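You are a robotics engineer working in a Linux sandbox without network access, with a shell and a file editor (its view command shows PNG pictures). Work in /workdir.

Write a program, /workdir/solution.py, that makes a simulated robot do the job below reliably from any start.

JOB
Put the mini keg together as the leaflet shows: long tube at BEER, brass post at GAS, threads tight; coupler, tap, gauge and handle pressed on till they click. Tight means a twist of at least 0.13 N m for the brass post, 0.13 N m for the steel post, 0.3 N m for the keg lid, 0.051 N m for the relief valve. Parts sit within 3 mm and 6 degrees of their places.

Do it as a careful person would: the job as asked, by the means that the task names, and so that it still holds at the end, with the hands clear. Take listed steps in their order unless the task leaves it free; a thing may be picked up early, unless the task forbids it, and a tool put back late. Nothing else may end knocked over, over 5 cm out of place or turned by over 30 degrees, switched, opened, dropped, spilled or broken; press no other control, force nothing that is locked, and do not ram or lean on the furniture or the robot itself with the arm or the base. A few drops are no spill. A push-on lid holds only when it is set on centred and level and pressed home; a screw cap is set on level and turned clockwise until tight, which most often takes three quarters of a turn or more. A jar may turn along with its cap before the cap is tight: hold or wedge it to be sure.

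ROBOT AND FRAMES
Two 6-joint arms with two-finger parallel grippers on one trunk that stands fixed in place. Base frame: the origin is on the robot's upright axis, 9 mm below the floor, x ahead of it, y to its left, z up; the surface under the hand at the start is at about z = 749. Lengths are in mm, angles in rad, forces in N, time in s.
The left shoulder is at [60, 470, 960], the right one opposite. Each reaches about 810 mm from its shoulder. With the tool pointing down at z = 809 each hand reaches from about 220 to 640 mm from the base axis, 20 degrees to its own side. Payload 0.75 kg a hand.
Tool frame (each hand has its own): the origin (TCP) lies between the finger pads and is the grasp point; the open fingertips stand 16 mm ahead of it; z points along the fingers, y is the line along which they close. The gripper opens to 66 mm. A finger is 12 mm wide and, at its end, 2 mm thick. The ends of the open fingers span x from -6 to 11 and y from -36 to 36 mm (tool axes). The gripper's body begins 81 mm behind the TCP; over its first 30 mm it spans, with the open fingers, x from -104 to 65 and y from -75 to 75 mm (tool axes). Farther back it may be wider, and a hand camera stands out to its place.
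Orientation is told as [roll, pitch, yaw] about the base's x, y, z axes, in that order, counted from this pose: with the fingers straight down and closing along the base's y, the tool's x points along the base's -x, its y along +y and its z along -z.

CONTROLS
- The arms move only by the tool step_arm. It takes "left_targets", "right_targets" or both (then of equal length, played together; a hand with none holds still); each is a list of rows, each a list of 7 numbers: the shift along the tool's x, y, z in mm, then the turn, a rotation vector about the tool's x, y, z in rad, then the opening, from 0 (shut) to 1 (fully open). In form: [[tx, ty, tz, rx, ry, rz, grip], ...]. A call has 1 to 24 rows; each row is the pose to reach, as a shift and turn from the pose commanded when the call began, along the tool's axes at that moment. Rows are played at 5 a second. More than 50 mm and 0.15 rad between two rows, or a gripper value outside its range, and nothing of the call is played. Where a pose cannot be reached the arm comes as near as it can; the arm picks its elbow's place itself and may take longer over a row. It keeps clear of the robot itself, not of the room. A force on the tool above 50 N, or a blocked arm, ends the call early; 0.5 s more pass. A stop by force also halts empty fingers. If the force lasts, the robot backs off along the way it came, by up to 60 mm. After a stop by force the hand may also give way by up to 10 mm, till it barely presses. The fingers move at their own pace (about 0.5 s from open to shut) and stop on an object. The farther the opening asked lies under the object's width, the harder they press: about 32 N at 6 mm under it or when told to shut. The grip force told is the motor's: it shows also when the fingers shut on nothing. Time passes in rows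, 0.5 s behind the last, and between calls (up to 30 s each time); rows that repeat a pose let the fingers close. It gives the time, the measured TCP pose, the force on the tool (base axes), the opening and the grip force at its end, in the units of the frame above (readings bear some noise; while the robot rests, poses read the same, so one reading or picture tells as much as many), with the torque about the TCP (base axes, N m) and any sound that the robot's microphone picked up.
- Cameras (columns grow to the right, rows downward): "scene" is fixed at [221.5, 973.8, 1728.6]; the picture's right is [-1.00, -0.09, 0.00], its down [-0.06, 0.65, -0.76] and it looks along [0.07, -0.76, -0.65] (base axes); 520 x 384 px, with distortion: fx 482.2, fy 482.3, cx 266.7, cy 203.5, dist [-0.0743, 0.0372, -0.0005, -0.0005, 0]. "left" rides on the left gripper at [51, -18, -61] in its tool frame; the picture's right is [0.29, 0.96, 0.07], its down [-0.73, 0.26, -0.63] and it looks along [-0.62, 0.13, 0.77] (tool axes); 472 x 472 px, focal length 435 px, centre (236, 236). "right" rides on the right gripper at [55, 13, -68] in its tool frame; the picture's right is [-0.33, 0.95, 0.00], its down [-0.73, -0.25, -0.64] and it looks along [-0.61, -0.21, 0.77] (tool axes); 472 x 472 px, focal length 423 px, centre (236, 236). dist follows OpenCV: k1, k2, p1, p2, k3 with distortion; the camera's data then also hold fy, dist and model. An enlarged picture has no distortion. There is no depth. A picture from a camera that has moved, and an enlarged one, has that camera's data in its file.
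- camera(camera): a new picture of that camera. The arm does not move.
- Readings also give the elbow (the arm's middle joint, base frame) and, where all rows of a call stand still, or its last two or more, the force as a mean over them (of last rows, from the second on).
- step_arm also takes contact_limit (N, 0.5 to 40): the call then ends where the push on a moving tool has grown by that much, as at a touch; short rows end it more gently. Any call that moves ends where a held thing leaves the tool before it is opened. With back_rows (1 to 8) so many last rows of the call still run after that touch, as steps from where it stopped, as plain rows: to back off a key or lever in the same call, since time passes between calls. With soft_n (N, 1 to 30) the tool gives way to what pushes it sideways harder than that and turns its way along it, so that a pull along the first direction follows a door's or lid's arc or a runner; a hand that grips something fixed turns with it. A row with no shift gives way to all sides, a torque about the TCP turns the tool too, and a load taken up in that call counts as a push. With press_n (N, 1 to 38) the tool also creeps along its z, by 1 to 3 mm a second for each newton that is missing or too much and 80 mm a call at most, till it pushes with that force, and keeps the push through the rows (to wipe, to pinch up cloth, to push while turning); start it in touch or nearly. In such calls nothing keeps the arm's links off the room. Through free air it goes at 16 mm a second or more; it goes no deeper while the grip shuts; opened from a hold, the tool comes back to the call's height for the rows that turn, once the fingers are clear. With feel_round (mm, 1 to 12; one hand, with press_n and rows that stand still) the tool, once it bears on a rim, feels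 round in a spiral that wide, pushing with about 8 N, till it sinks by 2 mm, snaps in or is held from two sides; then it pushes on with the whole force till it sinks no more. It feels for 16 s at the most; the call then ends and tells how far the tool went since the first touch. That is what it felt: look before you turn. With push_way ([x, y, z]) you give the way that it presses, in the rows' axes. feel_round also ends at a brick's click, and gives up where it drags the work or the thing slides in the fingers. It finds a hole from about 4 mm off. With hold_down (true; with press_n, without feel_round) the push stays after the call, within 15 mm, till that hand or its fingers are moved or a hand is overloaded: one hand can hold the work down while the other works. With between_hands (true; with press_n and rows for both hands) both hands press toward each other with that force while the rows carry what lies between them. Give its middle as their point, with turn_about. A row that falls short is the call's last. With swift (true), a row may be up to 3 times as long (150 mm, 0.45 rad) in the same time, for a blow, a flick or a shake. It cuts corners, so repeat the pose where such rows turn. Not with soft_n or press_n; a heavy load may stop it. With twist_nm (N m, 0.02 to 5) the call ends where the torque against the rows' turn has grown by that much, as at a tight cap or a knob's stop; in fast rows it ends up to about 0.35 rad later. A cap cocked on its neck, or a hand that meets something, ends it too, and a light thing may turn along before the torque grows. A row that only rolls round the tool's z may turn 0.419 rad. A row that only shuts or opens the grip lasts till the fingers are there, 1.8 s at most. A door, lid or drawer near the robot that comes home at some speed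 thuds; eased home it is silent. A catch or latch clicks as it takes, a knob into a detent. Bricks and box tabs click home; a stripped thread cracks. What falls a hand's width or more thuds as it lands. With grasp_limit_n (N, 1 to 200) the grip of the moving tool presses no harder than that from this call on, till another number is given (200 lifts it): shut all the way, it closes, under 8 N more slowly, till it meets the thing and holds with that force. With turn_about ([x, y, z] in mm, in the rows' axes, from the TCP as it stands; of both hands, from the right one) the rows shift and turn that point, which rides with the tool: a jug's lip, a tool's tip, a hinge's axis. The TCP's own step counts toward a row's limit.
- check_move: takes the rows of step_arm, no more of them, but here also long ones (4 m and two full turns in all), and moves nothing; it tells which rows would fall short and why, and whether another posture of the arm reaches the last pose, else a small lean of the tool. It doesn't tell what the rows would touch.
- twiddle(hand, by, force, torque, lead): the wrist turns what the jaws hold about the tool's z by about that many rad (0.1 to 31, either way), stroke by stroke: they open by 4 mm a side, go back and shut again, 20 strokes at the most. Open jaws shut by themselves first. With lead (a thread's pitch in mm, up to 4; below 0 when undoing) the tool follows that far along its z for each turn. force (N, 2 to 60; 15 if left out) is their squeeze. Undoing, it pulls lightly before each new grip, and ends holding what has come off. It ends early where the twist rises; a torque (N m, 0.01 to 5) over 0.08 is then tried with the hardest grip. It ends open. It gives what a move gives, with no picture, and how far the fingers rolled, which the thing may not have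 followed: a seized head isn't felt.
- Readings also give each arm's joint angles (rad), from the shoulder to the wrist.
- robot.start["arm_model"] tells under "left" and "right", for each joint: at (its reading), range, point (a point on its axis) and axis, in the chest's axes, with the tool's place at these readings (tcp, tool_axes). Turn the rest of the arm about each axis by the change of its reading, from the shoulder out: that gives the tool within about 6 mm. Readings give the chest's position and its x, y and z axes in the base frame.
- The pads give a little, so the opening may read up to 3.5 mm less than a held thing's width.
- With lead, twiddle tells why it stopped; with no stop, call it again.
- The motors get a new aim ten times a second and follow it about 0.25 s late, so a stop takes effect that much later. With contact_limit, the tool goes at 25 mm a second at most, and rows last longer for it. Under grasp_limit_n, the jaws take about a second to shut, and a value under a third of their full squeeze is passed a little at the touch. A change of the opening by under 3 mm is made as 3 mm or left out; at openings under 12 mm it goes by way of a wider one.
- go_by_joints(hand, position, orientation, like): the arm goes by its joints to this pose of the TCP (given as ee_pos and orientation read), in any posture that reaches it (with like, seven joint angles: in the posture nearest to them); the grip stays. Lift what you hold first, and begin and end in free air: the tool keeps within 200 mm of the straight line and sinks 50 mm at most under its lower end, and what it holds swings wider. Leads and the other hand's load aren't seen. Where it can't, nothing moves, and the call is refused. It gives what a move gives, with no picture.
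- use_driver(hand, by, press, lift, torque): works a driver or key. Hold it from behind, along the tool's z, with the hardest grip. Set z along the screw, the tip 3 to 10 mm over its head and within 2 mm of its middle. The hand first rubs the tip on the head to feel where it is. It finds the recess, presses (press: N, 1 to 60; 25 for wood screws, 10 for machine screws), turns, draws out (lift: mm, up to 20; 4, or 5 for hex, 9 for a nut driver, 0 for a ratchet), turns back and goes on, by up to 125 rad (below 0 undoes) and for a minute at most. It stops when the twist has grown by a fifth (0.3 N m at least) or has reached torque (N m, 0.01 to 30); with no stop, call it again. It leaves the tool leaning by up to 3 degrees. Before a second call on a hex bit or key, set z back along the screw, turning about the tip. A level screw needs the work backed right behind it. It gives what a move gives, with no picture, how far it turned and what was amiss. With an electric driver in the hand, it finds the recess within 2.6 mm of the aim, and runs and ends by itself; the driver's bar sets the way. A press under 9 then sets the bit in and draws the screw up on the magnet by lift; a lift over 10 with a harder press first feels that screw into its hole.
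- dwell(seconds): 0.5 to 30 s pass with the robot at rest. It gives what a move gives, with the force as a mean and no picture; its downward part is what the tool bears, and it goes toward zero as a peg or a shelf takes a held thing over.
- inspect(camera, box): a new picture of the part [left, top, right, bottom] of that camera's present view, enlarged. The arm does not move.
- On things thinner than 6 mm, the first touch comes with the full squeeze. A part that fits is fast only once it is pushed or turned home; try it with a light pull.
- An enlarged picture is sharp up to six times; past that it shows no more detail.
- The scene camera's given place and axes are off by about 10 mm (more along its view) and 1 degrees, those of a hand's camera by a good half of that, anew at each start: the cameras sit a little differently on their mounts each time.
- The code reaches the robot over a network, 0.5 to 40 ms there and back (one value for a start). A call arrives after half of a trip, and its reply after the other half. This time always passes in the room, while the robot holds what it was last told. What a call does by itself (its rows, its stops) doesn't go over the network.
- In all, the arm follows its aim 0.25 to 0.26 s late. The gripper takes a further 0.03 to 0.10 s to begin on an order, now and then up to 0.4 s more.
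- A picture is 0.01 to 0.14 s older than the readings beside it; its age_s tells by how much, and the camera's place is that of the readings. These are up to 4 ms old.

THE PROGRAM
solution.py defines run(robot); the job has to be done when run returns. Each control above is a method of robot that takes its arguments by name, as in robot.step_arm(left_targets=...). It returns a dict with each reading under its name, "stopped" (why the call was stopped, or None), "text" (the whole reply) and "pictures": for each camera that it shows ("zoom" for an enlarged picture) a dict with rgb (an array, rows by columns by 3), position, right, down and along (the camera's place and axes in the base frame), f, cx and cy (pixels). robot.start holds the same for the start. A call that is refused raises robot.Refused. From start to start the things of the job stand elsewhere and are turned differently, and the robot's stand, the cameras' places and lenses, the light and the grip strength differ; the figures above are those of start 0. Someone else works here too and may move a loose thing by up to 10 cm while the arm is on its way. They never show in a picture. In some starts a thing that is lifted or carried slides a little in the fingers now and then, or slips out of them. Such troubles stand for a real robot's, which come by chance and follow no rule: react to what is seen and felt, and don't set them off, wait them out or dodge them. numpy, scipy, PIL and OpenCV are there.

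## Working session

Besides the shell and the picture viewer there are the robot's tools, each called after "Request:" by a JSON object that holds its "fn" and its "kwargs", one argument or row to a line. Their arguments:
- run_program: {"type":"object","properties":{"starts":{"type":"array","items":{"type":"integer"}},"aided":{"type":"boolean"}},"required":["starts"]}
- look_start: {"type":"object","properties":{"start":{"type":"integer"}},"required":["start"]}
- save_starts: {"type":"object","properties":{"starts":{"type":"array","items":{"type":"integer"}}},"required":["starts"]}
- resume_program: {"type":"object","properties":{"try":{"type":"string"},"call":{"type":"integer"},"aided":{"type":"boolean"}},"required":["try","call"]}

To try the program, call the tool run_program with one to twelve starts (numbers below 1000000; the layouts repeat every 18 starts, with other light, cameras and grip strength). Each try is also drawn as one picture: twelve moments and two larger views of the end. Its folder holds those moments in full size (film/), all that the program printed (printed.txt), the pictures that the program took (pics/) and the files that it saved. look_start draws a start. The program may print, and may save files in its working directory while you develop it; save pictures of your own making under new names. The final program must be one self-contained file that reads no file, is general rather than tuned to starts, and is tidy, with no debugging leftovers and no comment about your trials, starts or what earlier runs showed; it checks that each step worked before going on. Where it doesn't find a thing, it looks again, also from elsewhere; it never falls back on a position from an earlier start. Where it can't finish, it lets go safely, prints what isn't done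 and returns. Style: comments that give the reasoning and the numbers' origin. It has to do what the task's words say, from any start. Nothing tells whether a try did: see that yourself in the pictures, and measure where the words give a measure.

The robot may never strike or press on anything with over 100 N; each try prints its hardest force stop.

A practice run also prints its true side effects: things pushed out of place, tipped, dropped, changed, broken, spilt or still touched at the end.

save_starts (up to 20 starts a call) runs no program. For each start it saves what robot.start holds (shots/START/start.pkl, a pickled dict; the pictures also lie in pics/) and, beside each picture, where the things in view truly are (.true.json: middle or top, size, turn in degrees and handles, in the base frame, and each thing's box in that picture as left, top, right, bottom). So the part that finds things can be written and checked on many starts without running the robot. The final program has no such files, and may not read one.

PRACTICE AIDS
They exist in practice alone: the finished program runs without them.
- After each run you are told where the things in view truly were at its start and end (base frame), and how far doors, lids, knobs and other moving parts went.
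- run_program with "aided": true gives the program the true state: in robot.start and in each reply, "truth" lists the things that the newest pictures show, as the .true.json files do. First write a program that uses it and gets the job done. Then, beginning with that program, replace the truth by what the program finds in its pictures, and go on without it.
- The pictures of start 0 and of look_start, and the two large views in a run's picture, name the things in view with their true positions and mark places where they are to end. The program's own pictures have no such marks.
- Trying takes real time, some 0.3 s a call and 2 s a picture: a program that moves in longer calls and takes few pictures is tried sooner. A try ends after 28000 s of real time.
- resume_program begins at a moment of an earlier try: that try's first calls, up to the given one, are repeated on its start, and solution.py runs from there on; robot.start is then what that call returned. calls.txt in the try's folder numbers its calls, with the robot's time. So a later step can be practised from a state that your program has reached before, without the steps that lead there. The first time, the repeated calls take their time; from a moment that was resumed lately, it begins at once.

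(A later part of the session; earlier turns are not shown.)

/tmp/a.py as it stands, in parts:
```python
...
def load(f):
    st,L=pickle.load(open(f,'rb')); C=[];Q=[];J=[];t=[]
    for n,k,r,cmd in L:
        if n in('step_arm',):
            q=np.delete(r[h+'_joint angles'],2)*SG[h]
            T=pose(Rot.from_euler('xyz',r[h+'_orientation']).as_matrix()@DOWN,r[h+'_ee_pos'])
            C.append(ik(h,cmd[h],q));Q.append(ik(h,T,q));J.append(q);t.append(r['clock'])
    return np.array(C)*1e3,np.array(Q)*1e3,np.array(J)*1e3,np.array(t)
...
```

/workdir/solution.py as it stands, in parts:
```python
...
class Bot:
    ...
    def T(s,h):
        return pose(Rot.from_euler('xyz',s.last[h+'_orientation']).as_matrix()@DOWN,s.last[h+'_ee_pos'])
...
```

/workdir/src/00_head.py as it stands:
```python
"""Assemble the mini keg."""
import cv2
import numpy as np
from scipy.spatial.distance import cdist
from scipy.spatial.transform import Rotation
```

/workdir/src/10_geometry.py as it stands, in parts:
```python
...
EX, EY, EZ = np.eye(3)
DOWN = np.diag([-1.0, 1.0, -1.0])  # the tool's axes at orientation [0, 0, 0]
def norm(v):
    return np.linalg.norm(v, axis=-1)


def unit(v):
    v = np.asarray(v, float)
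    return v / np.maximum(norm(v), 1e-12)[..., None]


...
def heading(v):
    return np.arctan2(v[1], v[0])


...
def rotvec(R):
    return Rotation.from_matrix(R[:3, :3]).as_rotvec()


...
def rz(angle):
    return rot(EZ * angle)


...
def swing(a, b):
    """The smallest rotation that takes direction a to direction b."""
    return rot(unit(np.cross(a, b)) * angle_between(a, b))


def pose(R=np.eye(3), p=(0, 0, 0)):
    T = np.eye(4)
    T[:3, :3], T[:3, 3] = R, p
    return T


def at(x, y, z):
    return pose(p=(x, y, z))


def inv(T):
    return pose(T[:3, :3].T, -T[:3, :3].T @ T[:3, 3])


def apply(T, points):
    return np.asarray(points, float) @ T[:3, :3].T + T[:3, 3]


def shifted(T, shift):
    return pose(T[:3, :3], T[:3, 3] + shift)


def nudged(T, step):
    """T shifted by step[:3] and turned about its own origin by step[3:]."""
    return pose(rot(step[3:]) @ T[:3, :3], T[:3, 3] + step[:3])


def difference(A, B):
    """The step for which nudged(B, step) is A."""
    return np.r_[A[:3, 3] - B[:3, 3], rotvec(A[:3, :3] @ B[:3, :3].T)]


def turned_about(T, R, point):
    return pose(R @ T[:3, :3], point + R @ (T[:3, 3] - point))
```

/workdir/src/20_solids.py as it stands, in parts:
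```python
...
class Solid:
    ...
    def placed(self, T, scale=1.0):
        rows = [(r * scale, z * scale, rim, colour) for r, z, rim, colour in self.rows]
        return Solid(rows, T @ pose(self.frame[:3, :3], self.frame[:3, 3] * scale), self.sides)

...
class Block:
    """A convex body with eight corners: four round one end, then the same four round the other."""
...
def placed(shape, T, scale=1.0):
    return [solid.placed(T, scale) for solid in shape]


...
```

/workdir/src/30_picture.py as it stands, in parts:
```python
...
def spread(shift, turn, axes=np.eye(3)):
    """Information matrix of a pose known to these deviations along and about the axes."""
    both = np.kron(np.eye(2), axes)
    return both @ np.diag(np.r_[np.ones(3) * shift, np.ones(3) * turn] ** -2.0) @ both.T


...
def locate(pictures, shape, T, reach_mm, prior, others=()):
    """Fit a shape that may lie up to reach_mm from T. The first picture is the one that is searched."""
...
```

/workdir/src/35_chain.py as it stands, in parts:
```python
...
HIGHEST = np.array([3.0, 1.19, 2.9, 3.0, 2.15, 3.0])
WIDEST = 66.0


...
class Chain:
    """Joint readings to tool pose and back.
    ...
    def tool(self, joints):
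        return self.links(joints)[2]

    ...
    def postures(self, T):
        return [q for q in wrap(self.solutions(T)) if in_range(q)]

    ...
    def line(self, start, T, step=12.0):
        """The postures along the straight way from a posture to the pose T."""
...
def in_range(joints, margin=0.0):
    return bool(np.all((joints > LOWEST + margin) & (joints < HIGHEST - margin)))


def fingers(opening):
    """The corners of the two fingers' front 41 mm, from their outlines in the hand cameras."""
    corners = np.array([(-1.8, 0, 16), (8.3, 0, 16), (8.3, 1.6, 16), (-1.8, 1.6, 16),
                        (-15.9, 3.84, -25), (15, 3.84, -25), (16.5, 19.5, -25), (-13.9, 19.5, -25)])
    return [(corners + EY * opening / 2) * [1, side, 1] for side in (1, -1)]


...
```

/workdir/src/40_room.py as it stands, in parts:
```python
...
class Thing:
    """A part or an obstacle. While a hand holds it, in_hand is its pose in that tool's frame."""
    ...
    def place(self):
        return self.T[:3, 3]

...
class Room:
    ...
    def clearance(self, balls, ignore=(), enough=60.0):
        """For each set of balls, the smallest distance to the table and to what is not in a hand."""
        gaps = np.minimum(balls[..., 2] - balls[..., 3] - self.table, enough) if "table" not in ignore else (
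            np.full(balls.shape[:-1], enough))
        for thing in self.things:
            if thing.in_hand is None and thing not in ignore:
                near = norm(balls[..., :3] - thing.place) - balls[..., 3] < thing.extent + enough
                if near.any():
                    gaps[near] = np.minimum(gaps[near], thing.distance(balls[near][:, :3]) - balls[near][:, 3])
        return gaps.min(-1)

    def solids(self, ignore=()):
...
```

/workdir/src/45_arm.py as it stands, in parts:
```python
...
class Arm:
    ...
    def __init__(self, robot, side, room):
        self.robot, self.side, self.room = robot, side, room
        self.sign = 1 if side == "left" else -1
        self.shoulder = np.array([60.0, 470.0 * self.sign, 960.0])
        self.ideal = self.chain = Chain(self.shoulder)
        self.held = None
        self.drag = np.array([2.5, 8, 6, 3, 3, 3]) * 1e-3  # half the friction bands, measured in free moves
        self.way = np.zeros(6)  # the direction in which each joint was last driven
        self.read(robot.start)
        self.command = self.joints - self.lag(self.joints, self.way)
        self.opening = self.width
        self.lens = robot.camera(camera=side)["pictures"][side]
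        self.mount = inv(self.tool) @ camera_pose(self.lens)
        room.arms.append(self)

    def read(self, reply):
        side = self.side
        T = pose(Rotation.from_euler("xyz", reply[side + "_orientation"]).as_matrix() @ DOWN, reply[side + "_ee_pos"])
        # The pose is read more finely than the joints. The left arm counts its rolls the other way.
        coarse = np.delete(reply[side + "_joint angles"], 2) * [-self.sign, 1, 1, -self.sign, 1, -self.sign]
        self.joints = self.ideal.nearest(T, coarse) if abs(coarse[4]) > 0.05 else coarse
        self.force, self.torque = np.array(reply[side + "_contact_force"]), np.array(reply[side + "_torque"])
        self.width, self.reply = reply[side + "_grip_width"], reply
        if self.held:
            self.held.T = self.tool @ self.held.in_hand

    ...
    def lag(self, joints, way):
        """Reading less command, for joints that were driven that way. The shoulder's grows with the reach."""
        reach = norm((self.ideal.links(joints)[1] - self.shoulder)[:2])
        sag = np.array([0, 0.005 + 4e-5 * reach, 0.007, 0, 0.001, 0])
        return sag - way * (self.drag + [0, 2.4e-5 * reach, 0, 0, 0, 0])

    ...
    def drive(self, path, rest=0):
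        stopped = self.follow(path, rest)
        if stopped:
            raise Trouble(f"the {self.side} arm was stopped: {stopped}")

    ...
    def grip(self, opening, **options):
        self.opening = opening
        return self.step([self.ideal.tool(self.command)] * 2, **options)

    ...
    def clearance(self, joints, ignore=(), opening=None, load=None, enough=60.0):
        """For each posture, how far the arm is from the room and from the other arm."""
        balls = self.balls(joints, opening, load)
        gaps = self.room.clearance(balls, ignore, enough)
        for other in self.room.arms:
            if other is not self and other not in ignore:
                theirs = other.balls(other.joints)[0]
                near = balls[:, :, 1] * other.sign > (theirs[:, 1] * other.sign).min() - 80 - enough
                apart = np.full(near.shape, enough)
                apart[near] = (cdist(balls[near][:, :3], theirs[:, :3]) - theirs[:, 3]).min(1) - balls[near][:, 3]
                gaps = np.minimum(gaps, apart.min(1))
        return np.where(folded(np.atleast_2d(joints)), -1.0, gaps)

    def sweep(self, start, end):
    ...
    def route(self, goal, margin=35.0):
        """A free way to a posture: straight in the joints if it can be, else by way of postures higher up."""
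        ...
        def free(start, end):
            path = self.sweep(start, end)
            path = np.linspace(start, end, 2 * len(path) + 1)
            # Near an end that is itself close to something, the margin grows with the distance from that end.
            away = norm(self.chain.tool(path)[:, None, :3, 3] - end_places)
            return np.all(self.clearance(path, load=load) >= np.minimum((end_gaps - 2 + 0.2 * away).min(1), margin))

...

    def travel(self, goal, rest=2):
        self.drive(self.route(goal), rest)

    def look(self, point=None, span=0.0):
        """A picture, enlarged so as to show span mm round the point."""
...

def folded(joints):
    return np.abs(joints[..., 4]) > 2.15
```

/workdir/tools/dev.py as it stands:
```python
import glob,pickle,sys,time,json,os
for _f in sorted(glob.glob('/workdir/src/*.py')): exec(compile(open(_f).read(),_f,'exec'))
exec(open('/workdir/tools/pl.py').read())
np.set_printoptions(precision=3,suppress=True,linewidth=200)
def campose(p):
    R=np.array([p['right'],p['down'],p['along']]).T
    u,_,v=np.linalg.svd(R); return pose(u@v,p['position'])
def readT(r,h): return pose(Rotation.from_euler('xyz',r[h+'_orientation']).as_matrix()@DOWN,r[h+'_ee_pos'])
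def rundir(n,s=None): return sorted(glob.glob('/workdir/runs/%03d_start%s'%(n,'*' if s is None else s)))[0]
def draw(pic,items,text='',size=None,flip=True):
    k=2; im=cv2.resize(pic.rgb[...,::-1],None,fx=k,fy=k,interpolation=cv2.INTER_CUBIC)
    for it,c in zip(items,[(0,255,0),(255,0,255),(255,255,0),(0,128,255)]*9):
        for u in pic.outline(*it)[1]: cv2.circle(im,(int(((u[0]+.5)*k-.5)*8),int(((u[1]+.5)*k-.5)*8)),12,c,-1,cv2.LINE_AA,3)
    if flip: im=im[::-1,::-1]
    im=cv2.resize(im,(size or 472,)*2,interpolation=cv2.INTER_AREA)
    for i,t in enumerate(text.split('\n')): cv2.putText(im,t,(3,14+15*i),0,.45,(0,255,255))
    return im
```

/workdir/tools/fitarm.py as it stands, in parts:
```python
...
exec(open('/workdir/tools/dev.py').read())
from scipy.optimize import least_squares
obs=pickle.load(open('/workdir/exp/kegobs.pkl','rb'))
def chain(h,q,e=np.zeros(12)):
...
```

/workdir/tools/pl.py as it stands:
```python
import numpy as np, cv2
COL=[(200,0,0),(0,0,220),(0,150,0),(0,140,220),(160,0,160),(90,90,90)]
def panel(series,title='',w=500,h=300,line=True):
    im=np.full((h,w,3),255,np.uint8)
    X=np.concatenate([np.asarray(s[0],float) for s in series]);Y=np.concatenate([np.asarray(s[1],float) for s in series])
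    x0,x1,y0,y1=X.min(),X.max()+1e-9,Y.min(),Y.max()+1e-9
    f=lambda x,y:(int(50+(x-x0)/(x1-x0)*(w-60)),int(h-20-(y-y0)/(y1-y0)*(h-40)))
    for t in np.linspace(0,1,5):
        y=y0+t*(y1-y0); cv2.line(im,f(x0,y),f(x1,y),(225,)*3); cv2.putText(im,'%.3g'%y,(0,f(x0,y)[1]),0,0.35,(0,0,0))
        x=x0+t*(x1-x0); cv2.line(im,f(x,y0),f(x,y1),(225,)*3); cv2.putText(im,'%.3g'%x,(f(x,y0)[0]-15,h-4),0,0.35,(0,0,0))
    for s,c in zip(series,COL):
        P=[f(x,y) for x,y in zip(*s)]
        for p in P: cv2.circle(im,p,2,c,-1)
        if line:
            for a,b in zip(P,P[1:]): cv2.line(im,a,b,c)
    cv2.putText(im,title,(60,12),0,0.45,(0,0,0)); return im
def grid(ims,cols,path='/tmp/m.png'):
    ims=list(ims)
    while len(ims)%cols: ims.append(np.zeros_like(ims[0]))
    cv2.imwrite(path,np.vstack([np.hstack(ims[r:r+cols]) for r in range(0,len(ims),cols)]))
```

```bash
cd /workdir && df -h . | tail -1 && python3 - <<'EOF'
p='/workdir/src/10_geometry.py'; s=open(p).read()
s=s.replace("return Rotation.from_matrix(R[:3, :3]).as_rotvec()","return Rotation.from_matrix(R[..., :3, :3]).as_rotvec()")
s=s.replace("    return np.r_[A[:3, 3] - B[:3, 3], rotvec(A[:3, :3] @ B[:3, :3].T)]","    return np.concatenate([(A - B)[..., :3, 3], rotvec(A[..., :3, :3] @ np.swapaxes(B[..., :3, :3], -1, -2))], -1)")
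s=s.replace('''def turned_about(''','''def lever(arm):
    """Turns a step of a pose into the step of a point that is fixed to it by that arm."""
    return np.block([[np.eye(3), np.cross(arm, np.eye(3))], [np.zeros((3, 3)), np.eye(3)]])


def turned_about(''')
open(p,'w').write(s)
p='/workdir/src/00_head.py'; s=open(p).read()
s=s.replace("from scipy.spatial.distance","from scipy.optimize import least_squares\nfrom scipy.spatial.distance")
open(p,'w').write(s)
EOF
cat > src/50_calibration.py <<'EOF'
# ---------------------------------------------------------------------------
# Calibration. The readings are off by millimetres and degrees, the fits need a
# few tenths of a millimetre. The errors are steady within a start, so each arm
# learns them by looking at its own fingers and then at the keg from many postures.
# ---------------------------------------------------------------------------
# How far off each unknown may be: the chain's errors, then the camera's mount.
ARM_DOUBT = np.r_[[0.02] * 3, [0.05] * 3, [0.007] * 2, [3.0] * 3, [1.0] * 3, [4.0] * 3, [0.007] * 3]
KEG_DOUBT = np.array([50, 50, 20, 0.3, 0.06])  # x, y, z, heading, scale


def whitening(fit, shift, turn):
    """Weights for a fit's six residuals, with a floor for what its pictures cannot tell."""
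    doubt = np.linalg.inv(fit.information + spread(50, 0.5)) + np.linalg.inv(spread(shift, turn))
    return np.linalg.cholesky(np.linalg.inv(doubt)).T


def aimed(arm, eye, point, roll):
    """The tool pose that puts the camera at eye, looking at the point."""
    return pose(swing(-EZ, unit(point - eye)) @ rz(roll) @ DOWN, eye) @ inv(arm.mount)


def direction(azimuth, elevation):
    return np.array([np.cos(azimuth) * np.cos(elevation), np.sin(azimuth) * np.cos(elevation), np.sin(elevation)])


class Calibration:
    def __init__(self, room):
        self.room = room
        self.mounts = {arm: arm.mount for arm in room.arms}
        self.finger_fits = {}
        self.sightings = {arm: [] for arm in room.arms}
        self.values = np.zeros(2 * len(ARM_DOUBT) + len(KEG_DOUBT))
        self.first_guess = None

    def see_fingers(self, arm):
        """Find the camera's place on the gripper. Gives the fit's score."""
        shapes = {}
        for opening in (20, 40):
            arm.grip(opening)
            for span in (55, 200):
                picture = arm.look(apply(arm.tool, (3, 0, 5)), span)
                picture.camera, picture.free[:] = self.mounts[arm], 1
                shapes[picture] = [Block(corners) for corners in fingers(arm.width)]
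        to_camera = lever(self.mounts[arm][:3, 3])
        fit = locate(list(shapes)[::-1], shapes.get, np.eye(4), 14, to_camera.T @ spread(4, 0.007) @ to_camera)
        self.finger_fits[arm] = fit
        arm.mount = inv(fit.T) @ self.mounts[arm]
        return fit.score

    def views(self, arm, keg, count):
        """Postures that see the keg and differ as much as can be, in a short order."""
        chance, found = np.random.default_rng(1), []
        for _ in range(1500):
            eye = keg.place + chance.uniform(230, 420) * direction(chance.uniform(0, 2 * np.pi), chance.uniform(0.45, 1.5))
            found += arm.chain.postures(aimed(arm, eye, keg.place - 40 * EZ, chance.uniform(0, 2 * np.pi)))
        found = np.array([q for q in found if in_range(q, 0.12) and abs(q[4]) > 0.3]).reshape(-1, 6)[:400]
        found = found[arm.clearance(found) > 40]
        weighted = found * [3, 3, 3, 1, 1.5, 0.6]  # by how far each joint ranges in the work
        chosen = [np.argmin(norm(found - arm.joints))]
        while len(chosen) < count:
            chosen.append(np.argmax(cdist(weighted, weighted[chosen]).min(1)))
        for i in range(1, count):
            chosen[i:] = sorted(chosen[i:], key=lambda k, last=found[chosen[i - 1]]: norm(found[k] - last))
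        return found[chosen]

    def see_keg(self, arm, keg):
        """Add one sighting from where the arm stands."""
        doubt = 40 / (1 + len(self.sightings[arm])) + 5
        picture = arm.look(keg.place - 40 * EZ, 240 * self.room.scale + doubt)
        fit = locate([picture], keg.shape, keg.T, 2 * doubt, spread(doubt, doubt / 400))
        log("keg", arm.side, fit.score, difference(fit.T, keg.T), arm.joints)
        if fit.score > 0.45 and fit.count > 120:
            seen = np.r_[fit.T[:3, 3] - picture.eye] / self.room.scale
            self.sightings[arm].append((arm.joints, pose(picture.camera[:3, :3]), pose(fit.T[:3, :3], seen),
                                        whitening(fit, 0.2, 0.001)))
            self.solve(keg)

    def unpack(self, values):
        *place, yaw, scale = self.first_guess + values[-len(KEG_DOUBT):] * KEG_DOUBT
        arms = {}
        for arm, errors in zip(self.room.arms, values[:-len(KEG_DOUBT)].reshape(2, -1) * ARM_DOUBT):
            arms[arm] = Chain(arm.shoulder, errors[:14]), nudged(self.mounts[arm], errors[14:])
        return arms, pose(rz(yaw), place), scale

    def residuals(self, values):
        arms, keg, scale = self.unpack(values)
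        rows = [values]
        for arm, (chain, mount) in arms.items():
            fit = self.finger_fits[arm]
            rows.append(whitening(fit, 0.2, 0.002) @ difference(self.mounts[arm] @ inv(mount), fit.T))
            if self.sightings[arm]:
                joints, cameras, seen, weights = map(np.array, zip(*self.sightings[arm]))
                expected = cameras @ np.linalg.inv(chain.tool(joints) @ mount) @ keg
                expected[:, :3, 3] /= scale  # a larger keg looks like a nearer one
                rows.append(np.einsum("nij,nj->ni", weights, difference(expected, seen)).ravel())
        return np.concatenate(rows)

    def solve(self, keg):
        room = self.room
        if self.first_guess is None:
            self.first_guess = np.r_[keg.place, heading(keg.T[:3, 0]), room.scale]
        self.values = least_squares(self.residuals, self.values, loss="soft_l1", f_scale=2, ftol=1e-4).x
        arms, keg.T, room.scale = self.unpack(self.values)
        keg.shape = placed(SHAPES["keg"], np.eye(4), room.scale)
        room.table = keg.place[2] - KEG_HEIGHT * room.scale
        for arm, (chain, mount) in arms.items():
            arm.chain, arm.mount = chain, mount
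EOF
cat > exp/harness.py <<'EOF'
# ===== DEV HARNESS =====
import pickle, io, time, base64, sys, zlib
np.set_printoptions(precision=3,suppress=True,linewidth=220)
_LOGF=None; SPY=None
def log(*a):
    global _LOGF
    if SPY is None: return
    if _LOGF is None: _LOGF=open('log.txt','w',buffering=1)
    print('#%d %.0f'%(SPY.n,SPY.clock),*[round(float(x),3) if isinstance(x,(float,np.floating)) else x for x in a],file=_LOGF)
class Spy:
    def __init__(s,robot,n=0):
        s.r=robot; s.start=robot.start; s.Refused=robot.Refused; s.n=n; s.calls=[]; s.truth={}; s.clock=robot.start.get('clock',0); s.note(robot.start); s.looks={}
    def note(s,r):
        k={}
        for t in r.get('truth') or []: k.setdefault(t['name'],[]).append(t)
        s.truth.update(k)
    def __getattr__(s,name):
        f=getattr(s.r,name)
        def call(**k):
            s.n+=1
            r=f(**k); s.note(r); s.clock=r.get('clock',s.clock)
            s.calls.append((s.n,name,k,{a:(b if a!='pictures' else {c:{x:y for x,y in p.items() if x!='rgb'} for c,p in b.items()}) for a,b in r.items()}))
            known=('stopped','text','clock','truth','pictures','taken')
            ex={a:b for a,b in r.items() if a not in known and not a.startswith(('left_','right_','chest')) and 'joints allow' not in a}
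            if r['stopped'] or (ex and name not in('inspect','check_move','camera')): log('  >>',name,r['stopped'],ex)
            return r
        return call
class _P(pickle.Pickler):
    def persistent_id(s,o):
        if isinstance(o,Spy): return 'SPY'
        if isinstance(o,type) and globals().get(o.__name__) is o and o.__module__==Spy.__module__: return o.__name__
        if isinstance(o,np.ndarray) and o.size>100000: return 'BIG'
class _U(pickle.Unpickler):
    def persistent_load(s,i): return np.zeros((472,472,3),np.uint8) if i=='BIG' else globals()[i]
def dumps(o):
    b=io.BytesIO(); _P(b,4).dump(o); return zlib.compress(b.getvalue())
def loads(b): return _U(io.BytesIO(zlib.decompress(b))).load()
def checkpoint(name,state):
    SPY.dwell(seconds=0.5)
    open('ck_%s.pkl'%name.replace(' ','_'),'wb').write(dumps((SPY.n,state,SPY.truth))); log('CHECKPOINT',name,SPY.n)
_look=Arm.look
def _spy_look(s,*a,**k):
    p=_look(s,*a,**k); p.number=SPY.n
    SPY.looks[SPY.n]=dict(side=s.side,camera=p.camera,f=p.f,centre=p.centre,tool=s.tool,joints=s.joints,width=s.width,scale=s.room.scale,table=s.room.table,things=[(t.name,t.T,t.in_hand is not None) for t in s.room.things])
    return p
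Arm.look=_spy_look
RESUME=None
def run(robot):
    global SPY
    SPY=Spy(robot); state=None; t0=time.process_time(); w0=time.time()
    if RESUME:
        SPY.n,state,tr=loads(base64.b64decode(RESUME)); SPY.truth={**tr,**SPY.truth}
    try: main(SPY,state)
    finally:
        pickle.dump((SPY.calls,SPY.looks),open('calls.pkl','wb')); print('calls',SPY.n,'clock',SPY.clock,'cpu %.0f'%(time.process_time()-t0),'wall %.0f'%(time.time()-w0))
EOF
cat > tools/build.py <<'EOF'
#!/usr/bin/env python3
"""build.py exp/eN.py [checkpoint file] -> dev solution.py"""
import sys,glob,base64
s='\n\n'.join(open(f).read() for f in sorted(glob.glob('/workdir/src/*.py')))+'\n\n'+open('/workdir/exp/harness.py').read()
for a in sys.argv[1:]:
    s+='\nRESUME=%r\n'%base64.b64encode(open(a,'rb').read()) if a.endswith('.pkl') else '\n'+open(a).read()
compile(s,'solution.py','exec'); open('/workdir/solution.py','w').write(s)
EOF
chmod +x tools/build.py
cat > exp/e7.py <<'EOF'
def park(arm):
    arm.travel(np.array([-0.15*arm.sign,-0.55,2.0,0,1.3,0]))
def boot(robot):
    room=Room(); arms=[Arm(robot,s,room) for s in('left','right')]
    unknown=[Thing('clutter',[box(700,1500,190)],at(540,0,760)),Thing('back',[box(300,1500,290)],at(760,0,760))]
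    room.things+=unknown
    cal=Calibration(room)
    for a in arms:
        park(a); log('fingers',cal.see_fingers(a),difference(a.mount,cal.mounts[a]))
    t=robot.truth['mini keg'][0]
    keg=Thing('keg',placed(SHAPES['keg'],np.eye(4),room.scale),pose(rz(np.radians(t['yaw'])),t['centre'][:2]+[740+KEG_HEIGHT*room.scale])); room.things.append(keg)
    for a in arms:
        for q in cal.views(a,keg,12):
            a.travel(q); cal.see_keg(a,keg)
        park(a)
    r=cal.residuals(cal.values); log('cal',room.scale,room.table,keg.place,r[45:].std()); log(cal.values[:40].reshape(2,20)*ARM_DOUBT)
    room.things.remove(unknown[0]); room.things.remove(unknown[1]); room.keg=keg; room.cal=cal
    return room
EOF
cat > exp/e8.py <<'EOF'
def main(robot,room):
    room=boot(robot); checkpoint('cal',room)
    a=room.arms[1]; out=[]
    back=inv(a.ideal.tool(a.command))
    for q5 in np.arange(-3,3.1,0.5):
        for sg in (1,-1):
            q=a.command.copy(); Q=[]
            for t in np.linspace(0,1,5)[1:]:
                Q.append(q+t*np.array([0,0,0,0,(1.0 if sg>0 else 0.3)-q[4],q5]))
            for q4 in (np.linspace(1.2,2.2,11) if sg>0 else np.r_[-0.3,-0.7,np.linspace(-1,-1.8,9)]):
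                p=Q[-1].copy(); p[4]=q4; Q.append(p)
            rows=[[*(back@T)[:3,3],*rotvec(back@T),0.6] for T in a.ideal.tool(np.array(Q))]
            try: out.append((q5,sg,robot.check_move(right_targets=np.array(rows).tolist())['text']))
            except robot.Refused as e: out.append((q5,sg,str(e)))
    for o in out: log(o)
EOF
tools/build.py exp/e7.py exp/e8.py
```

```text
/dev/vda        252G  2.0G   80G   3% /
```

Request:
{"fn": "run_program", "kwargs": {
  "starts": [0,7],
  "aided": true
}}

```text
start 0: the program crashed; ended at 53 s after 34 calls; force stops 0; side effects: none; picture: runs/012_start0/film.png
truly, at the start (base frame, mm): mini keg middle [440.0, -117.0, 830.0], turned -115.0 degrees; short gas tube middle [617.0, 46.0, 772.0], turned -85.0 degrees; poppet middle [507.0, 101.0, 785.0], turned 74.0 degrees; long dip tube middle [471.0, 200.0, 825.0], turned -150.0 degrees; poppet middle [525.0, 52.0, 785.0], turned 25.0 degrees; lid seal middle [447.0, -370.0, 769.0], turned -97.0 degrees; brass post middle [279.0, 132.0, 760.0], turned -163.0 degrees; gas coupler middle [519.0, -444.0, 761.0], turned 103.0 degrees; steel post middle [264.0, 30.0, 760.0], turned 171.0 degrees; beer tap middle [270.0, -129.0, 759.0], turned 132.0 degrees; keg lid middle [285.0, 212.0, 761.0], turned 82.0 degrees; relief valve middle [448.0, 286.0, 758.0], turned -124.0 degrees; pressure gauge middle [558.0, -328.0, 758.0], turned 26.0 degrees; tap handle middle [384.0, -333.0, 759.0], turned 155.0 degrees; tube rack middle [499.0, 124.0, 764.0], turned -70.0 degrees; drying board middle [438.0, -436.0, 759.0], turned -97.0 degrees
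truly, at the end (base frame, mm): mini keg middle [440.0, -117.0, 830.0], turned -115.0 degrees; short gas tube middle [617.0, 46.0, 772.0], turned -85.0 degrees; poppet middle [507.0, 101.0, 785.0], turned 74.0 degrees; long dip tube middle [471.0, 200.0, 825.0], turned -150.0 degrees; poppet middle [525.0, 52.0, 785.0], turned 25.0 degrees; lid seal middle [447.0, -370.0, 769.0], turned -97.0 degrees; brass post middle [279.0, 132.0, 760.0], turned -163.0 degrees; gas coupler middle [519.0, -444.0, 761.0], turned 103.0 degrees; steel post middle [264.0, 30.0, 760.0], turned 171.0 degrees; beer tap middle [270.0, -129.0, 759.0], turned 132.0 degrees; keg lid middle [285.0, 212.0, 761.0], turned 82.0 degrees; relief valve middle [448.0, 286.0, 758.0], turned -124.0 degrees; pressure gauge middle [558.0, -328.0, 758.0], turned 26.0 degrees; tap handle middle [384.0, -333.0, 759.0], turned 155.0 degrees; drying board middle [438.0, -436.0, 759.0], turned -97.0 degrees; tube rack middle [499.0, 124.0, 764.0], turned -70.0 degrees
calls 34 clock 52.8 cpu 5 wall 34
Traceback (most recent call last):
  File "solution.py", line 1027, in run
    try: main(SPY,state)
         ~~~~^^^^^^^^^^^
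  File "solution.py", line 1051, in main
    room=boot(robot); checkpoint('cal',room)
  File "solution.py", line 1044, in boot
    a.travel(q); cal.see_keg(a,keg)
    ~~~~~~~~^^^
  File "solution.py", line 841, in travel
    self.drive(self.route(goal), rest)
    ~~~~~~~~~~^^^^^^^^^^^^^^^^^^^^^^^^
  File "solution.py", line 778, in drive
    raise Trouble(f"the {self.side} arm was stopped: {stopped}")
<run_path>.Trouble: the left arm was stopped: the arm did not follow

start 7: the program ran to its end; ended at 157 s after 103 calls; force stops 0; side effects: none; picture: runs/012_start7/film.png
truly, at the start (base frame, mm): mini keg middle [319.0, 37.0, 825.0], turned -175.0 degrees; short gas tube middle [326.0, 323.0, 760.0], turned 88.0 degrees; poppet middle [557.0, 260.0, 775.0], turned 30.0 degrees; long dip tube middle [535.0, 376.0, 819.0], turned -54.0 degrees; poppet middle [568.0, 203.0, 775.0], turned -33.0 degrees; lid seal middle [486.0, -172.0, 757.0], turned -75.0 degrees; brass post middle [372.0, 235.0, 753.0], turned -105.0 degrees; gas coupler middle [567.0, 59.0, 749.0], turned 172.0 degrees; steel post middle [432.0, 257.0, 747.0], turned -74.0 degrees; beer tap middle [317.0, -358.0, 746.0], turned 79.0 degrees; keg lid middle [316.0, 408.0, 748.0], turned -104.0 degrees; relief valve middle [324.0, 239.0, 745.0], turned -104.0 degrees; pressure gauge middle [415.0, -196.0, 745.0], turned -71.0 degrees; tap handle middle [413.0, -127.0, 746.0], turned 151.0 degrees; tube rack middle [552.0, 287.0, 751.0], turned -79.0 degrees; drying board middle [505.0, -244.0, 746.0], turned -75.0 degrees
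truly, at the end (base frame, mm): mini keg middle [319.0, 37.0, 825.0], turned -175.0 degrees; short gas tube middle [326.0, 323.0, 760.0], turned 88.0 degrees; poppet middle [557.0, 260.0, 775.0], turned 30.0 degrees; long dip tube middle [535.0, 376.0, 819.0], turned -54.0 degrees; poppet middle [568.0, 203.0, 775.0], turned -33.0 degrees; lid seal middle [486.0, -172.0, 757.0], turned -75.0 degrees; brass post middle [372.0, 235.0, 753.0], turned -105.0 degrees; gas coupler middle [567.0, 59.0, 749.0], turned 172.0 degrees; steel post middle [432.0, 257.0, 747.0], turned -74.0 degrees; beer tap middle [317.0, -358.0, 746.0], turned 79.0 degrees; keg lid middle [316.0, 408.0, 748.0], turned -104.0 degrees; relief valve middle [324.0, 239.0, 745.0], turned -104.0 degrees; pressure gauge middle [415.0, -196.0, 745.0], turned -71.0 degrees; tap handle middle [413.0, -127.0, 746.0], turned 151.0 degrees; tube rack middle [552.0, 287.0, 751.0], turned -79.0 degrees; drying board middle [505.0, -244.0, 746.0], turned -75.0 degrees
calls 103 clock 156.1 cpu 12 wall 96
```

```bash
cd /workdir && cut -c1-200 runs/012_start0/log.txt; head -32 runs/012_start7/log.txt | cut -c1-200; sed -n 33,35p runs/012_start7/log.txt | cut -c1-700
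python3 - <<'EOF'
exec(open('/workdir/tools/dev.py').read())
C,L=pickle.load(open('/workdir/runs/012_start0/calls.pkl','rb'))
for n,name,k,r in C[-4:]:
    if name=='step_arm': print(n,len(k['left_targets']),r['clock'],r['left_joint angles'])
print(C[-1][3]['text'])
EOF
```

```text
#9 5 fingers 0.861 [ 1.51   3.165  3.064 -0.001  0.001 -0.003]
#16 11 fingers 0.907 [ 1.579  3.604 -2.711 -0.009  0.004 -0.001]
#18 14 keg left 0.675 [ 20.774  -9.925 -35.691   0.057  -0.03    0.013] [-0.685  0.107  1.604 -0.624  1.3    0.133]
#21 22 keg left 0.782 [-15.223 -14.146   9.805  -0.043  -0.016  -0.012] [-0.942  0.47   0.785  0.251  1.128  2.45 ]
#23 26 keg left 0.74 [-3.681 -1.598 -3.644 -0.003  0.01  -0.001] [-1.702  0.879  0.792  1.531  1.621  1.707]
#25 28 keg left 0.665 [ 0.473 -0.584  0.568 -0.001  0.005  0.001] [-1.735  0.49   1.847  1.816  1.53   0.927]
#28 35 keg left 0.765 [-2.002 -1.411  1.387 -0.002  0.005 -0.005] [-0.988 -0.065  1.954  1.946 -0.394  2.36 ]
#30 38 keg left 0.813 [-0.686  0.571  0.538 -0.002  0.001 -0.002] [-0.996  0.737  0.619  2.811 -1.47   2.087]
#33 49 keg left 0.694 [ 0.434 -0.497  0.461 -0.001 -0.     0.   ] [-0.461  0.214  1.654  2.199 -1.422 -2.823]
#34 53   >> step_arm None {'left hand out of reach, approached as far as the arm can': 'row 14 (row 14: joint 6 at its end (1 is at the shoulder); short by 7.0 mm and 0.052 rad)'}
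#9 5 fingers 0.937 [ 3.291 -6.853  1.712 -0.001  0.009 -0.007]
#16 11 fingers 0.94 [-4.796 -3.253 -3.057 -0.003  0.009  0.   ]
#18 14 keg left 0.789 [-9.866  6.266 17.272 -0.002 -0.017 -0.03 ] [-0.839 -0.493  1.92  -0.378  1.459 -0.261]
#21 22 keg left 0.685 [-0.02   4.521 -3.244  0.022 -0.008  0.019] [-2.212  0.265  2.163  1.327  1.808  0.792]
#23 26 keg left 0.764 [ 0.824 -2.948  1.171 -0.002 -0.008  0.001] [-1.781  0.747  0.938  1.126  1.677  2.599]
#26 32 keg left 0.735 [ 0.012 -0.436  0.543 -0.003  0.001 -0.002] [-1.225 -0.691  2.565  2.847 -0.361  2.019]
#28 36 keg left 0.84 [ 0.402 -0.42   0.279 -0.001 -0.     0.   ] [-0.322  0.113  1.758  2.016 -1.465  2.171]
#30 39 keg left 0.804 [-0.075  0.129 -0.587 -0.003  0.002  0.   ] [-0.764  0.537  0.75   2.597 -1.653  1.026]
#33 48 keg left 0.782 [ 0.136 -0.462  0.667 -0.002 -0.001 -0.002] [-0.031 -0.326  2.319  2.23  -1.578 -2.502]
#36 55 keg left 0.821 [ 0.114  0.055 -0.049 -0.002 -0.    -0.   ] [-1.438  0.415  1.051  0.452  1.389 -2.863]
#38 58 keg left 0.766 [ 0.18   0.123 -0.378  0.001 -0.002  0.002] [-0.414  0.572  0.653 -0.874  1.732 -2.28 ]
#41 66 keg left 0.746 [-0.397 -0.147  0.073 -0.001 -0.    -0.   ] [-1.901  0.426  1.829 -1.778 -1.65  -1.989]
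#43 71 keg left 0.836 [-0.03  -0.43   0.015  0.     0.     0.   ] [-1.242  0.354  0.933 -2.841 -1.439 -0.007]
#46 77 keg left 0.706 [ 0.168 -0.595  0.234  0.003  0.004 -0.001] [-1.595 -0.631  2.177 -2.844 -1.302  2.509]
#50 90 keg right 0.793 [-12.891   3.137  -2.603  -0.007  -0.029   0.098] [ 0.628 -0.123  1.831  0.585  1.458 -0.363]
#53 98 keg right 0.868 [ 4.314 -4.225 -1.977 -0.019 -0.008 -0.007] [ 1.464  0.202  1.439 -0.746  0.968 -2.638]
#55 102 keg right 0.725 [ 0.671 -0.293 -0.508  0.002 -0.002 -0.002] [ 1.783  1.035  0.68  -1.438  1.934 -1.608]
#57 106 keg right 0.715 [ 0.295 -0.496 -0.872 -0.001  0.    -0.   ] [ 2.095 -0.123  2.54  -1.816  1.376 -1.237]
#59 111 keg right 0.857 [-0.017  0.167 -0.007 -0.001 -0.001 -0.   ] [ 0.383 -0.513  2.518 -1.446 -0.987 -2.251]
#61 116 keg right 0.844 [-0.295 -0.445  0.305  0.001  0.001 -0.002] [ 0.938  0.056  1.384 -2.739 -1.63  -2.8  ]
#64 127 keg right 0.79 [-0.307 -0.194 -0.284 -0.001  0.001  0.001] [ 0.5   -0.063  1.935 -2.364 -1.425  2.65 ]
#66 133 keg right 0.833 [-0.031 -0.121 -0.016 -0.001  0.    -0.001] [ 1.331 -0.013  1.839 -0.362  0.479  2.776]
#68 136 keg right 0.818 [0.284 0.114 0.276 0.001 0.001 0.   ] [0.819 0.626 0.578 0.495 1.483 2.564]
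#70 141 keg right 0.779 [ 0.219  0.039 -0.08   0.001 -0.     0.   ] [ 1.695 -0.333  2.619  1.158 -1.021  2.306]
#72 144 keg right 0.743 [ 0.392 -0.449  0.218 -0.001 -0.002 -0.001] [ 1.915  0.637  0.974  1.848 -1.634  0.866]
#74 148 keg right 0.867 [-0.514 -0.026  0.271  0.     0.001  0.002] [ 1.385 -0.176  1.6    2.726 -0.845  0.015]
#76 155 cal 1.122 734.175 [320.533  39.418 895.245] 0.611
#76 155 [[ 0.01  -0.003  0.004 -0.008  0.003 -0.023 -0.     0.002  0.255  0.761  0.322 -0.029 -0.075  0.258  3.409 -7.053  1.939 -0.005  0.008 -0.006]
 [ 0.001 -0.007  0.001  0.02  -0.028  0.082  0.002  0.006 -0.26  -0.77  -0.358 -0.064 -0.188 -0.092 -4.674 -3.155 -2.944 -0.002  0.008  0.   ]]
#77 156 CHECKPOINT cal 77
#103 156 (np.float64(-3.0), 1, 'every row is in reach')
#103 156 (np.float64(-3.0), -1, "right hand would fall short: row 5, 6, 7, 8, 9, 10, 11, 12, 13, 14, 15 (row 5: the arm can't take that pose from this posture; short by 63.0 mm and 0.454 rad; another 
#103 156 (np.float64(-2.5), 1, 'every row is in reach')
#103 156 (np.float64(-2.5), -1, "right hand would fall short: row 5, 6, 7, 8, 9, 10, 11, 12, 13, 14, 15 (row 5: the arm can't take that pose from this posture; short by 62.0 mm and 0.419 rad; another posture of the arm reaches the last pose)")
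#103 156 (np.float64(-2.0), 1, 'every row is in reach')
31 24 44.0 [0.705, 0.457, 0.0, 1.176, -2.48, -1.449, 0.586]
32 22 49.0 [0.461, 0.215, 0.0, 1.653, -2.199, -1.424, 2.824]
34 20 52.8 [1.11, 0.154, 0.0, 1.611, -1.009, -0.002, 2.63]
clock: 52.8
left_ee_pos: [324.8, -63.1, 1151.8]
left_orientation: [-1.379, 0.051, 0.471]
left_contact_force: [2.8, -3.6, -1.7]
left_torque: [-0.08, 0.0, -0.14]
left_grip_width: 39.9
left_grasp_force: 0.1
left_joint angles: [1.11, 0.154, 0.0, 1.611, -1.009, -0.002, 2.63]
left_elbow: [106.9, 376.2, 1247.1]
left hand out of reach, approached as far as the arm can: row 14 (row 14: joint 6 at its end (1 is at the shoulder); short by 7.0 mm and 0.052 rad)
right_ee_pos: [322.6, -428.0, 1101.2]
right_orientation: [-0.01, -0.389, 0.155]
right_contact_force: [-0.1, -0.4, -1.4]
right_torque: [0.06, -0.14, -0.02]
right_grip_width: 40.2
right_grasp_force: 0.0
right_joint angles: [0.171, -0.555, 0.0, 1.993, -0.017, 1.314, 0.017]
right_elbow: [-46.0, -488.0, 1245.8]
left joints allow a turn about the tool's z of: [6.283, -4.363]
chest position: [0.3, -0.1, 960.0]
chest axes: [[1.0, 0.0, 0.0], [0.0, 1.0, 0.0], [0.0, 0.0, 1.0]]
```

```bash
cd /workdir && sed -n 28,60p runs/012_start7/log.txt | grep ", 1, " | cut -c1-260; python3 - <<'EOF'
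import pickle,glob
for f in glob.glob('/workdir/runs/0*/log.pkl'):
    st,L=pickle.load(open(f,'rb'))
    for n,k,r,c in L:
        for a,b in r.items():
            if 'out of reach' in a: 
                h=a.split()[0]; print(f[14:24],b[:150],r[h+'_joint angles'],r[h+'_ee_pos'])
EOF
```

```text
#103 156 (np.float64(-3.0), 1, 'every row is in reach')
#103 156 (np.float64(-2.5), 1, 'every row is in reach')
#103 156 (np.float64(-2.0), 1, 'every row is in reach')
#103 156 (np.float64(-1.5), 1, 'every row is in reach')
#103 156 (np.float64(-1.0), 1, 'every row is in reach')
#103 156 (np.float64(-0.5), 1, 'every row is in reach')
#103 156 (np.float64(0.0), 1, 'every row is in reach')
#103 156 (np.float64(0.5), 1, 'every row is in reach')
#103 156 (np.float64(1.0), 1, 'every row is in reach')
#103 156 (np.float64(1.5), 1, 'every row is in reach')
#103 156 (np.float64(2.0), 1, 'every row is in reach')
#103 156 (np.float64(2.5), 1, 'every row is in reach')
#103 156 (np.float64(3.0), 1, 'every row is in reach')
008_start0 row 5 (row 5: the arm would meet the robot's body; short by 5.0 mm and 0.0 rad) [1.096, -0.061, 0.0, 2.396, -0.171, 0.644, -0.209] [211.2, -219.9, 859.8]
008_start0 row 3 (row 3: joint 6 at its end (1 is at the shoulder); short by 44.0 mm and 0.017 rad) [-0.101, 0.38, 0.0, 1.435, 0.531, 1.04, -3.058] [585.8, -435.4, 975.1]
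008_start0 row 6 (row 6: the arm would meet the robot's body; short by 34.0 mm and 0.0 rad) [0.592, -0.461, 0.0, 2.875, 0.716, 0.361, -1.002] [203.4, 317.9, 856.0]
008_start0 row 6 (row 6: the arm would meet the robot's body; short by 36.0 mm and 0.0 rad) [0.967, -0.236, 0.0, 2.704, -0.056, 0.19, -0.215] [213.6, 250.5, 854.3]
008_start0 row 6 (row 6: the arm would meet the robot's body; short by 34.0 mm and 0.0 rad) [1.086, 0.009, 0.0, 2.426, 0.25, 0.239, -0.461] [211.9, 156.2, 854.2]
```

```bash
cd /workdir && python3 - <<'EOF'
p='/workdir/src/45_arm.py'; s=open(p).read()
s=s.replace('''    def travel(self, goal, rest=2):
        self.drive(self.route(goal), rest)
''','''    def jump(self, joints):
        """Let the robot go to a near posture by its joints, which also tells exactly what is commanded."""
        self.way = np.sign(joints - self.joints)
        self.command = joints - self.lag(joints, self.way)
        T = self.ideal.tool(self.command)
        self.read(self.robot.go_by_joints(
            hand=self.side, position=T[:3, 3].tolist(), like=np.insert(self.command * self.signs, 2, 0).tolist(),
            orientation=Rotation.from_matrix(T[:3, :3] @ DOWN).as_euler("xyz").tolist()))

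    def travel(self, goal, rest=2):
        """Go to a posture. Rows can't tell the two rolls apart where the wrist is straight, so that stretch is jumped."""
        path = self.route(goal)
        bends = np.abs(np.r_[self.joints[4], path[:, 4]])
        straight = np.minimum(bends[:-1], bends[1:]) < STRAIGHT_WRIST - 0.05
        for stretch in np.split(np.arange(len(path)), np.flatnonzero(np.diff(straight)) + 1):
            last = stretch[-1] == len(path) - 1
            if straight[stretch[0]]:
                for index in stretch[::-8][::-1]:
                    self.jump(path[index])
                stretch = stretch[-1:] if last else []
            if len(stretch):
                self.drive(path[stretch], rest * last)
''')
s=s.replace('''        # The pose is read more finely than the joints. The left arm counts its rolls the other way.
        coarse = np.delete(reply[side + "_joint angles"], 2) * [-self.sign, 1, 1, -self.sign, 1, -self.sign]
''','''        coarse = np.delete(reply[side + "_joint angles"], 2) * self.signs  # the pose is read more finely than these
''')
s=s.replace('''        self.shoulder = np''','''        self.signs = np.array([-self.sign, 1, 1, -self.sign, 1, -self.sign])  # the left arm counts its rolls the other way
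        self.shoulder = np''')
s=s.replace("        return np.where(folded(np.atleast_2d(joints)), -1.0, gaps)\n","        return gaps\n")
s=s[:s.index('\n\ndef folded')]
open(p,'w').write(s)
p='/workdir/src/35_chain.py'; s=open(p).read()
s=s.replace("WIDEST = 66.0\n","STRAIGHT_WRIST = 0.3  # with less bend than this, small turns of the tool swing the forearm round\nWIDEST = 66.0\n")
open(p,'w').write(s)
p='/workdir/src/50_calibration.py'; s=open(p).read()
s=s.replace("abs(q[4]) > 0.3]","abs(q[4]) > 0.5]")
open(p,'w').write(s)
EOF
cat > exp/e9.py <<'EOF'
def probe(robot,a,pts,R):
    back=inv(a.ideal.tool(a.command))
    rows=[[*(back@pose(R,p))[:3,3],*rotvec(back@pose(R,p)),0.0] for p in pts]
    return robot.check_move(**{a.side+'_targets':np.array(rows).tolist()})['text'][-150:]
def best(a,T):
    return min(a.chain.postures(T),key=lambda q:norm(q-a.joints))
def main(robot,room):
    L,R=room.arms; keg=room.keg
    R.grip(0); R.jump(R.joints)
    for y in (-250,-100,50):
        for x in (120,170,190,200,210,220,230,240):
            log(x,y,probe(robot,R,[(300,y,1000),(x,y,1000)]+[(x,y,z) for z in np.arange(900,730,-10)],DOWN))
    a=L; a.grip(66); s=room.scale
    T=pose(rz(heading(keg.T[:3,0])+np.pi)@DOWN,keg.place+EZ*18.5)
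    a.travel(best(a,shifted(T,EZ*30))); a.line(T,4,2); log('err',difference(a.tool,T),a.force)
    a.grip(0); log(a.width,a.reply['left_grasp_force'],a.force)
    for dz in (3,6,10,20,30):
        a.line(shifted(T,EZ*dz),4,3); log(dz,difference(a.tool,T),a.force,a.torque,a.width); robot.camera(camera='scene'); log(robot.truth['mini keg'])
    T2=nudged(T,np.array([70,0,0,0,0,-0.7]))
    a.line(shifted(T2,EZ*30),8,3); log(a.force); robot.camera(camera='scene'); log(robot.truth['mini keg'])
    a.line(T2,4,3); log(a.force); a.grip(66); a.line(shifted(T2,EZ*60),8,3); log(a.force); park(a)
EOF
tools/build.py exp/e7.py exp/e9.py runs/012_start7/ck_cal.pkl
```

```text
(no output)
```

Request:
{"fn": "resume_program", "kwargs": {
  "try": "012_start7",
  "call": 77,
  "aided": true
}}

```text
start 7: the program crashed; ended at 157 s after 1 calls; force stops 0; side effects: none; picture: runs/013_start7/film.png
truly, at the start (base frame, mm): mini keg middle [319.0, 37.0, 825.0], turned -175.0 degrees; short gas tube middle [326.0, 323.0, 760.0], turned 88.0 degrees; poppet middle [557.0, 260.0, 775.0], turned 30.0 degrees; long dip tube middle [535.0, 376.0, 819.0], turned -54.0 degrees; poppet middle [568.0, 203.0, 775.0], turned -33.0 degrees; lid seal middle [486.0, -172.0, 757.0], turned -75.0 degrees; brass post middle [372.0, 235.0, 753.0], turned -105.0 degrees; gas coupler middle [567.0, 59.0, 749.0], turned 172.0 degrees; steel post middle [432.0, 257.0, 747.0], turned -74.0 degrees; beer tap middle [317.0, -358.0, 746.0], turned 79.0 degrees; keg lid middle [316.0, 408.0, 748.0], turned -104.0 degrees; relief valve middle [324.0, 239.0, 745.0], turned -104.0 degrees; pressure gauge middle [415.0, -196.0, 745.0], turned -71.0 degrees; tap handle middle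 [413.0, -127.0, 746.0], turned 151.0 degrees; tube rack middle [552.0, 287.0, 751.0], turned -79.0 degrees; drying board middle [505.0, -244.0, 746.0], turned -75.0 degrees
truly, at the end (base frame, mm): mini keg middle [319.0, 37.0, 825.0], turned -175.0 degrees; short gas tube middle [326.0, 323.0, 760.0], turned 88.0 degrees; poppet middle [557.0, 260.0, 775.0], turned 30.0 degrees; long dip tube middle [535.0, 376.0, 819.0], turned -54.0 degrees; poppet middle [568.0, 203.0, 775.0], turned -33.0 degrees; lid seal middle [486.0, -172.0, 757.0], turned -75.0 degrees; brass post middle [372.0, 235.0, 753.0], turned -105.0 degrees; gas coupler middle [567.0, 59.0, 749.0], turned 172.0 degrees; steel post middle [432.0, 257.0, 747.0], turned -74.0 degrees; beer tap middle [317.0, -358.0, 746.0], turned 79.0 degrees; keg lid middle [316.0, 408.0, 748.0], turned -104.0 degrees; relief valve middle [324.0, 239.0, 745.0], turned -104.0 degrees; pressure gauge middle [415.0, -196.0, 745.0], turned -71.0 degrees; tap handle middle [413.0, -127.0, 746.0], turned 151.0 degrees; tube rack middle [552.0, 287.0, 751.0], turned -79.0 degrees; drying board middle [505.0, -244.0, 746.0], turned -75.0 degrees
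calls 78 clock 157.2 cpu 0 wall 0
Traceback (most recent call last):
  File "solution.py", line 1044, in run
    try: main(SPY,state)
         ~~~~^^^^^^^^^^^
  File "solution.py", line 1075, in main
    R.grip(0); R.jump(R.joints)
    ~~~~~~^^^
  File "solution.py", line 786, in grip
    return self.step([self.ideal.tool(self.command)] * 2, **options)
           ~~~~~~~~~^^^^^^^^^^^^^^^^^^^^^^^^^^^^^^^^^^^^^^^^^^^^^^^^
  File "solution.py", line 742, in step
    self.read(self.robot.step_arm(**{self.side + "_targets": np.array(rows).tolist()}, **options))
    ~~~~~~~~~^^^^^^^^^^^^^^^^^^^^^^^^^^^^^^^^^^^^^^^^^^^^^^^^^^^^^^^^^^^^^^^^^^^^^^^^^^^^^^^^^^^^^
  File "solution.py", line 721, in read
    coarse = np.delete(reply[side + "_joint angles"], 2) * self.signs  # the pose is read more finely than these
                                                           ^^^^^^^^^^
AttributeError: 'Arm' object has no attribute 'signs'. Did you mean: 'sign'?
```

```bash
cd /workdir && sed -i 's/^    L,R=room.arms; keg=room.keg$/    L,R=room.arms; keg=room.keg\n    for a in room.arms: a.signs=np.array([-a.sign, 1, 1, -a.sign, 1, -a.sign])/' exp/e9.py && tools/build.py exp/e7.py exp/e9.py runs/012_start7/ck_cal.pkl
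```

```text
(no output)
```

Request:
{"fn": "resume_program", "kwargs": {
  "try": "012_start7",
  "call": 77,
  "aided": true
}}

```text
start 7: the program ran to its end; ended at 190 s after 46 calls; force stops 0; side effects: none; picture: runs/014_start7/film.png
truly, at the start (base frame, mm): mini keg middle [319.0, 37.0, 825.0], turned -175.0 degrees; short gas tube middle [326.0, 323.0, 760.0], turned 88.0 degrees; poppet middle [557.0, 260.0, 775.0], turned 30.0 degrees; long dip tube middle [535.0, 376.0, 819.0], turned -54.0 degrees; poppet middle [568.0, 203.0, 775.0], turned -33.0 degrees; lid seal middle [486.0, -172.0, 757.0], turned -75.0 degrees; brass post middle [372.0, 235.0, 753.0], turned -105.0 degrees; gas coupler middle [567.0, 59.0, 749.0], turned 172.0 degrees; steel post middle [432.0, 257.0, 747.0], turned -74.0 degrees; beer tap middle [317.0, -358.0, 746.0], turned 79.0 degrees; keg lid middle [316.0, 408.0, 748.0], turned -104.0 degrees; relief valve middle [324.0, 239.0, 745.0], turned -104.0 degrees; pressure gauge middle [415.0, -196.0, 745.0], turned -71.0 degrees; tap handle middle [413.0, -127.0, 746.0], turned 151.0 degrees; tube rack middle [552.0, 287.0, 751.0], turned -79.0 degrees; drying board middle [505.0, -244.0, 746.0], turned -75.0 degrees
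truly, at the end (base frame, mm): mini keg middle [388.0, 37.0, 825.0], turned 144.0 degrees; short gas tube middle [326.0, 323.0, 760.0], turned 88.0 degrees; poppet middle [557.0, 260.0, 775.0], turned 30.0 degrees; long dip tube middle [535.0, 376.0, 819.0], turned -54.0 degrees; poppet middle [568.0, 203.0, 775.0], turned -33.0 degrees; lid seal middle [486.0, -172.0, 757.0], turned -75.0 degrees; brass post middle [372.0, 235.0, 753.0], turned -105.0 degrees; gas coupler middle [567.0, 59.0, 749.0], turned 172.0 degrees; steel post middle [432.0, 257.0, 747.0], turned -74.0 degrees; beer tap middle [317.0, -358.0, 746.0], turned 79.0 degrees; keg lid middle [316.0, 408.0, 748.0], turned -104.0 degrees; relief valve middle [324.0, 239.0, 745.0], turned -104.0 degrees; pressure gauge middle [415.0, -196.0, 745.0], turned -71.0 degrees; tap handle middle [413.0, -127.0, 746.0], turned 151.0 degrees; tube rack middle [552.0, 287.0, 751.0], turned -79.0 degrees; drying board middle [505.0, -244.0, 746.0], turned -75.0 degrees
calls 123 clock 189.5 cpu 0 wall 24
```

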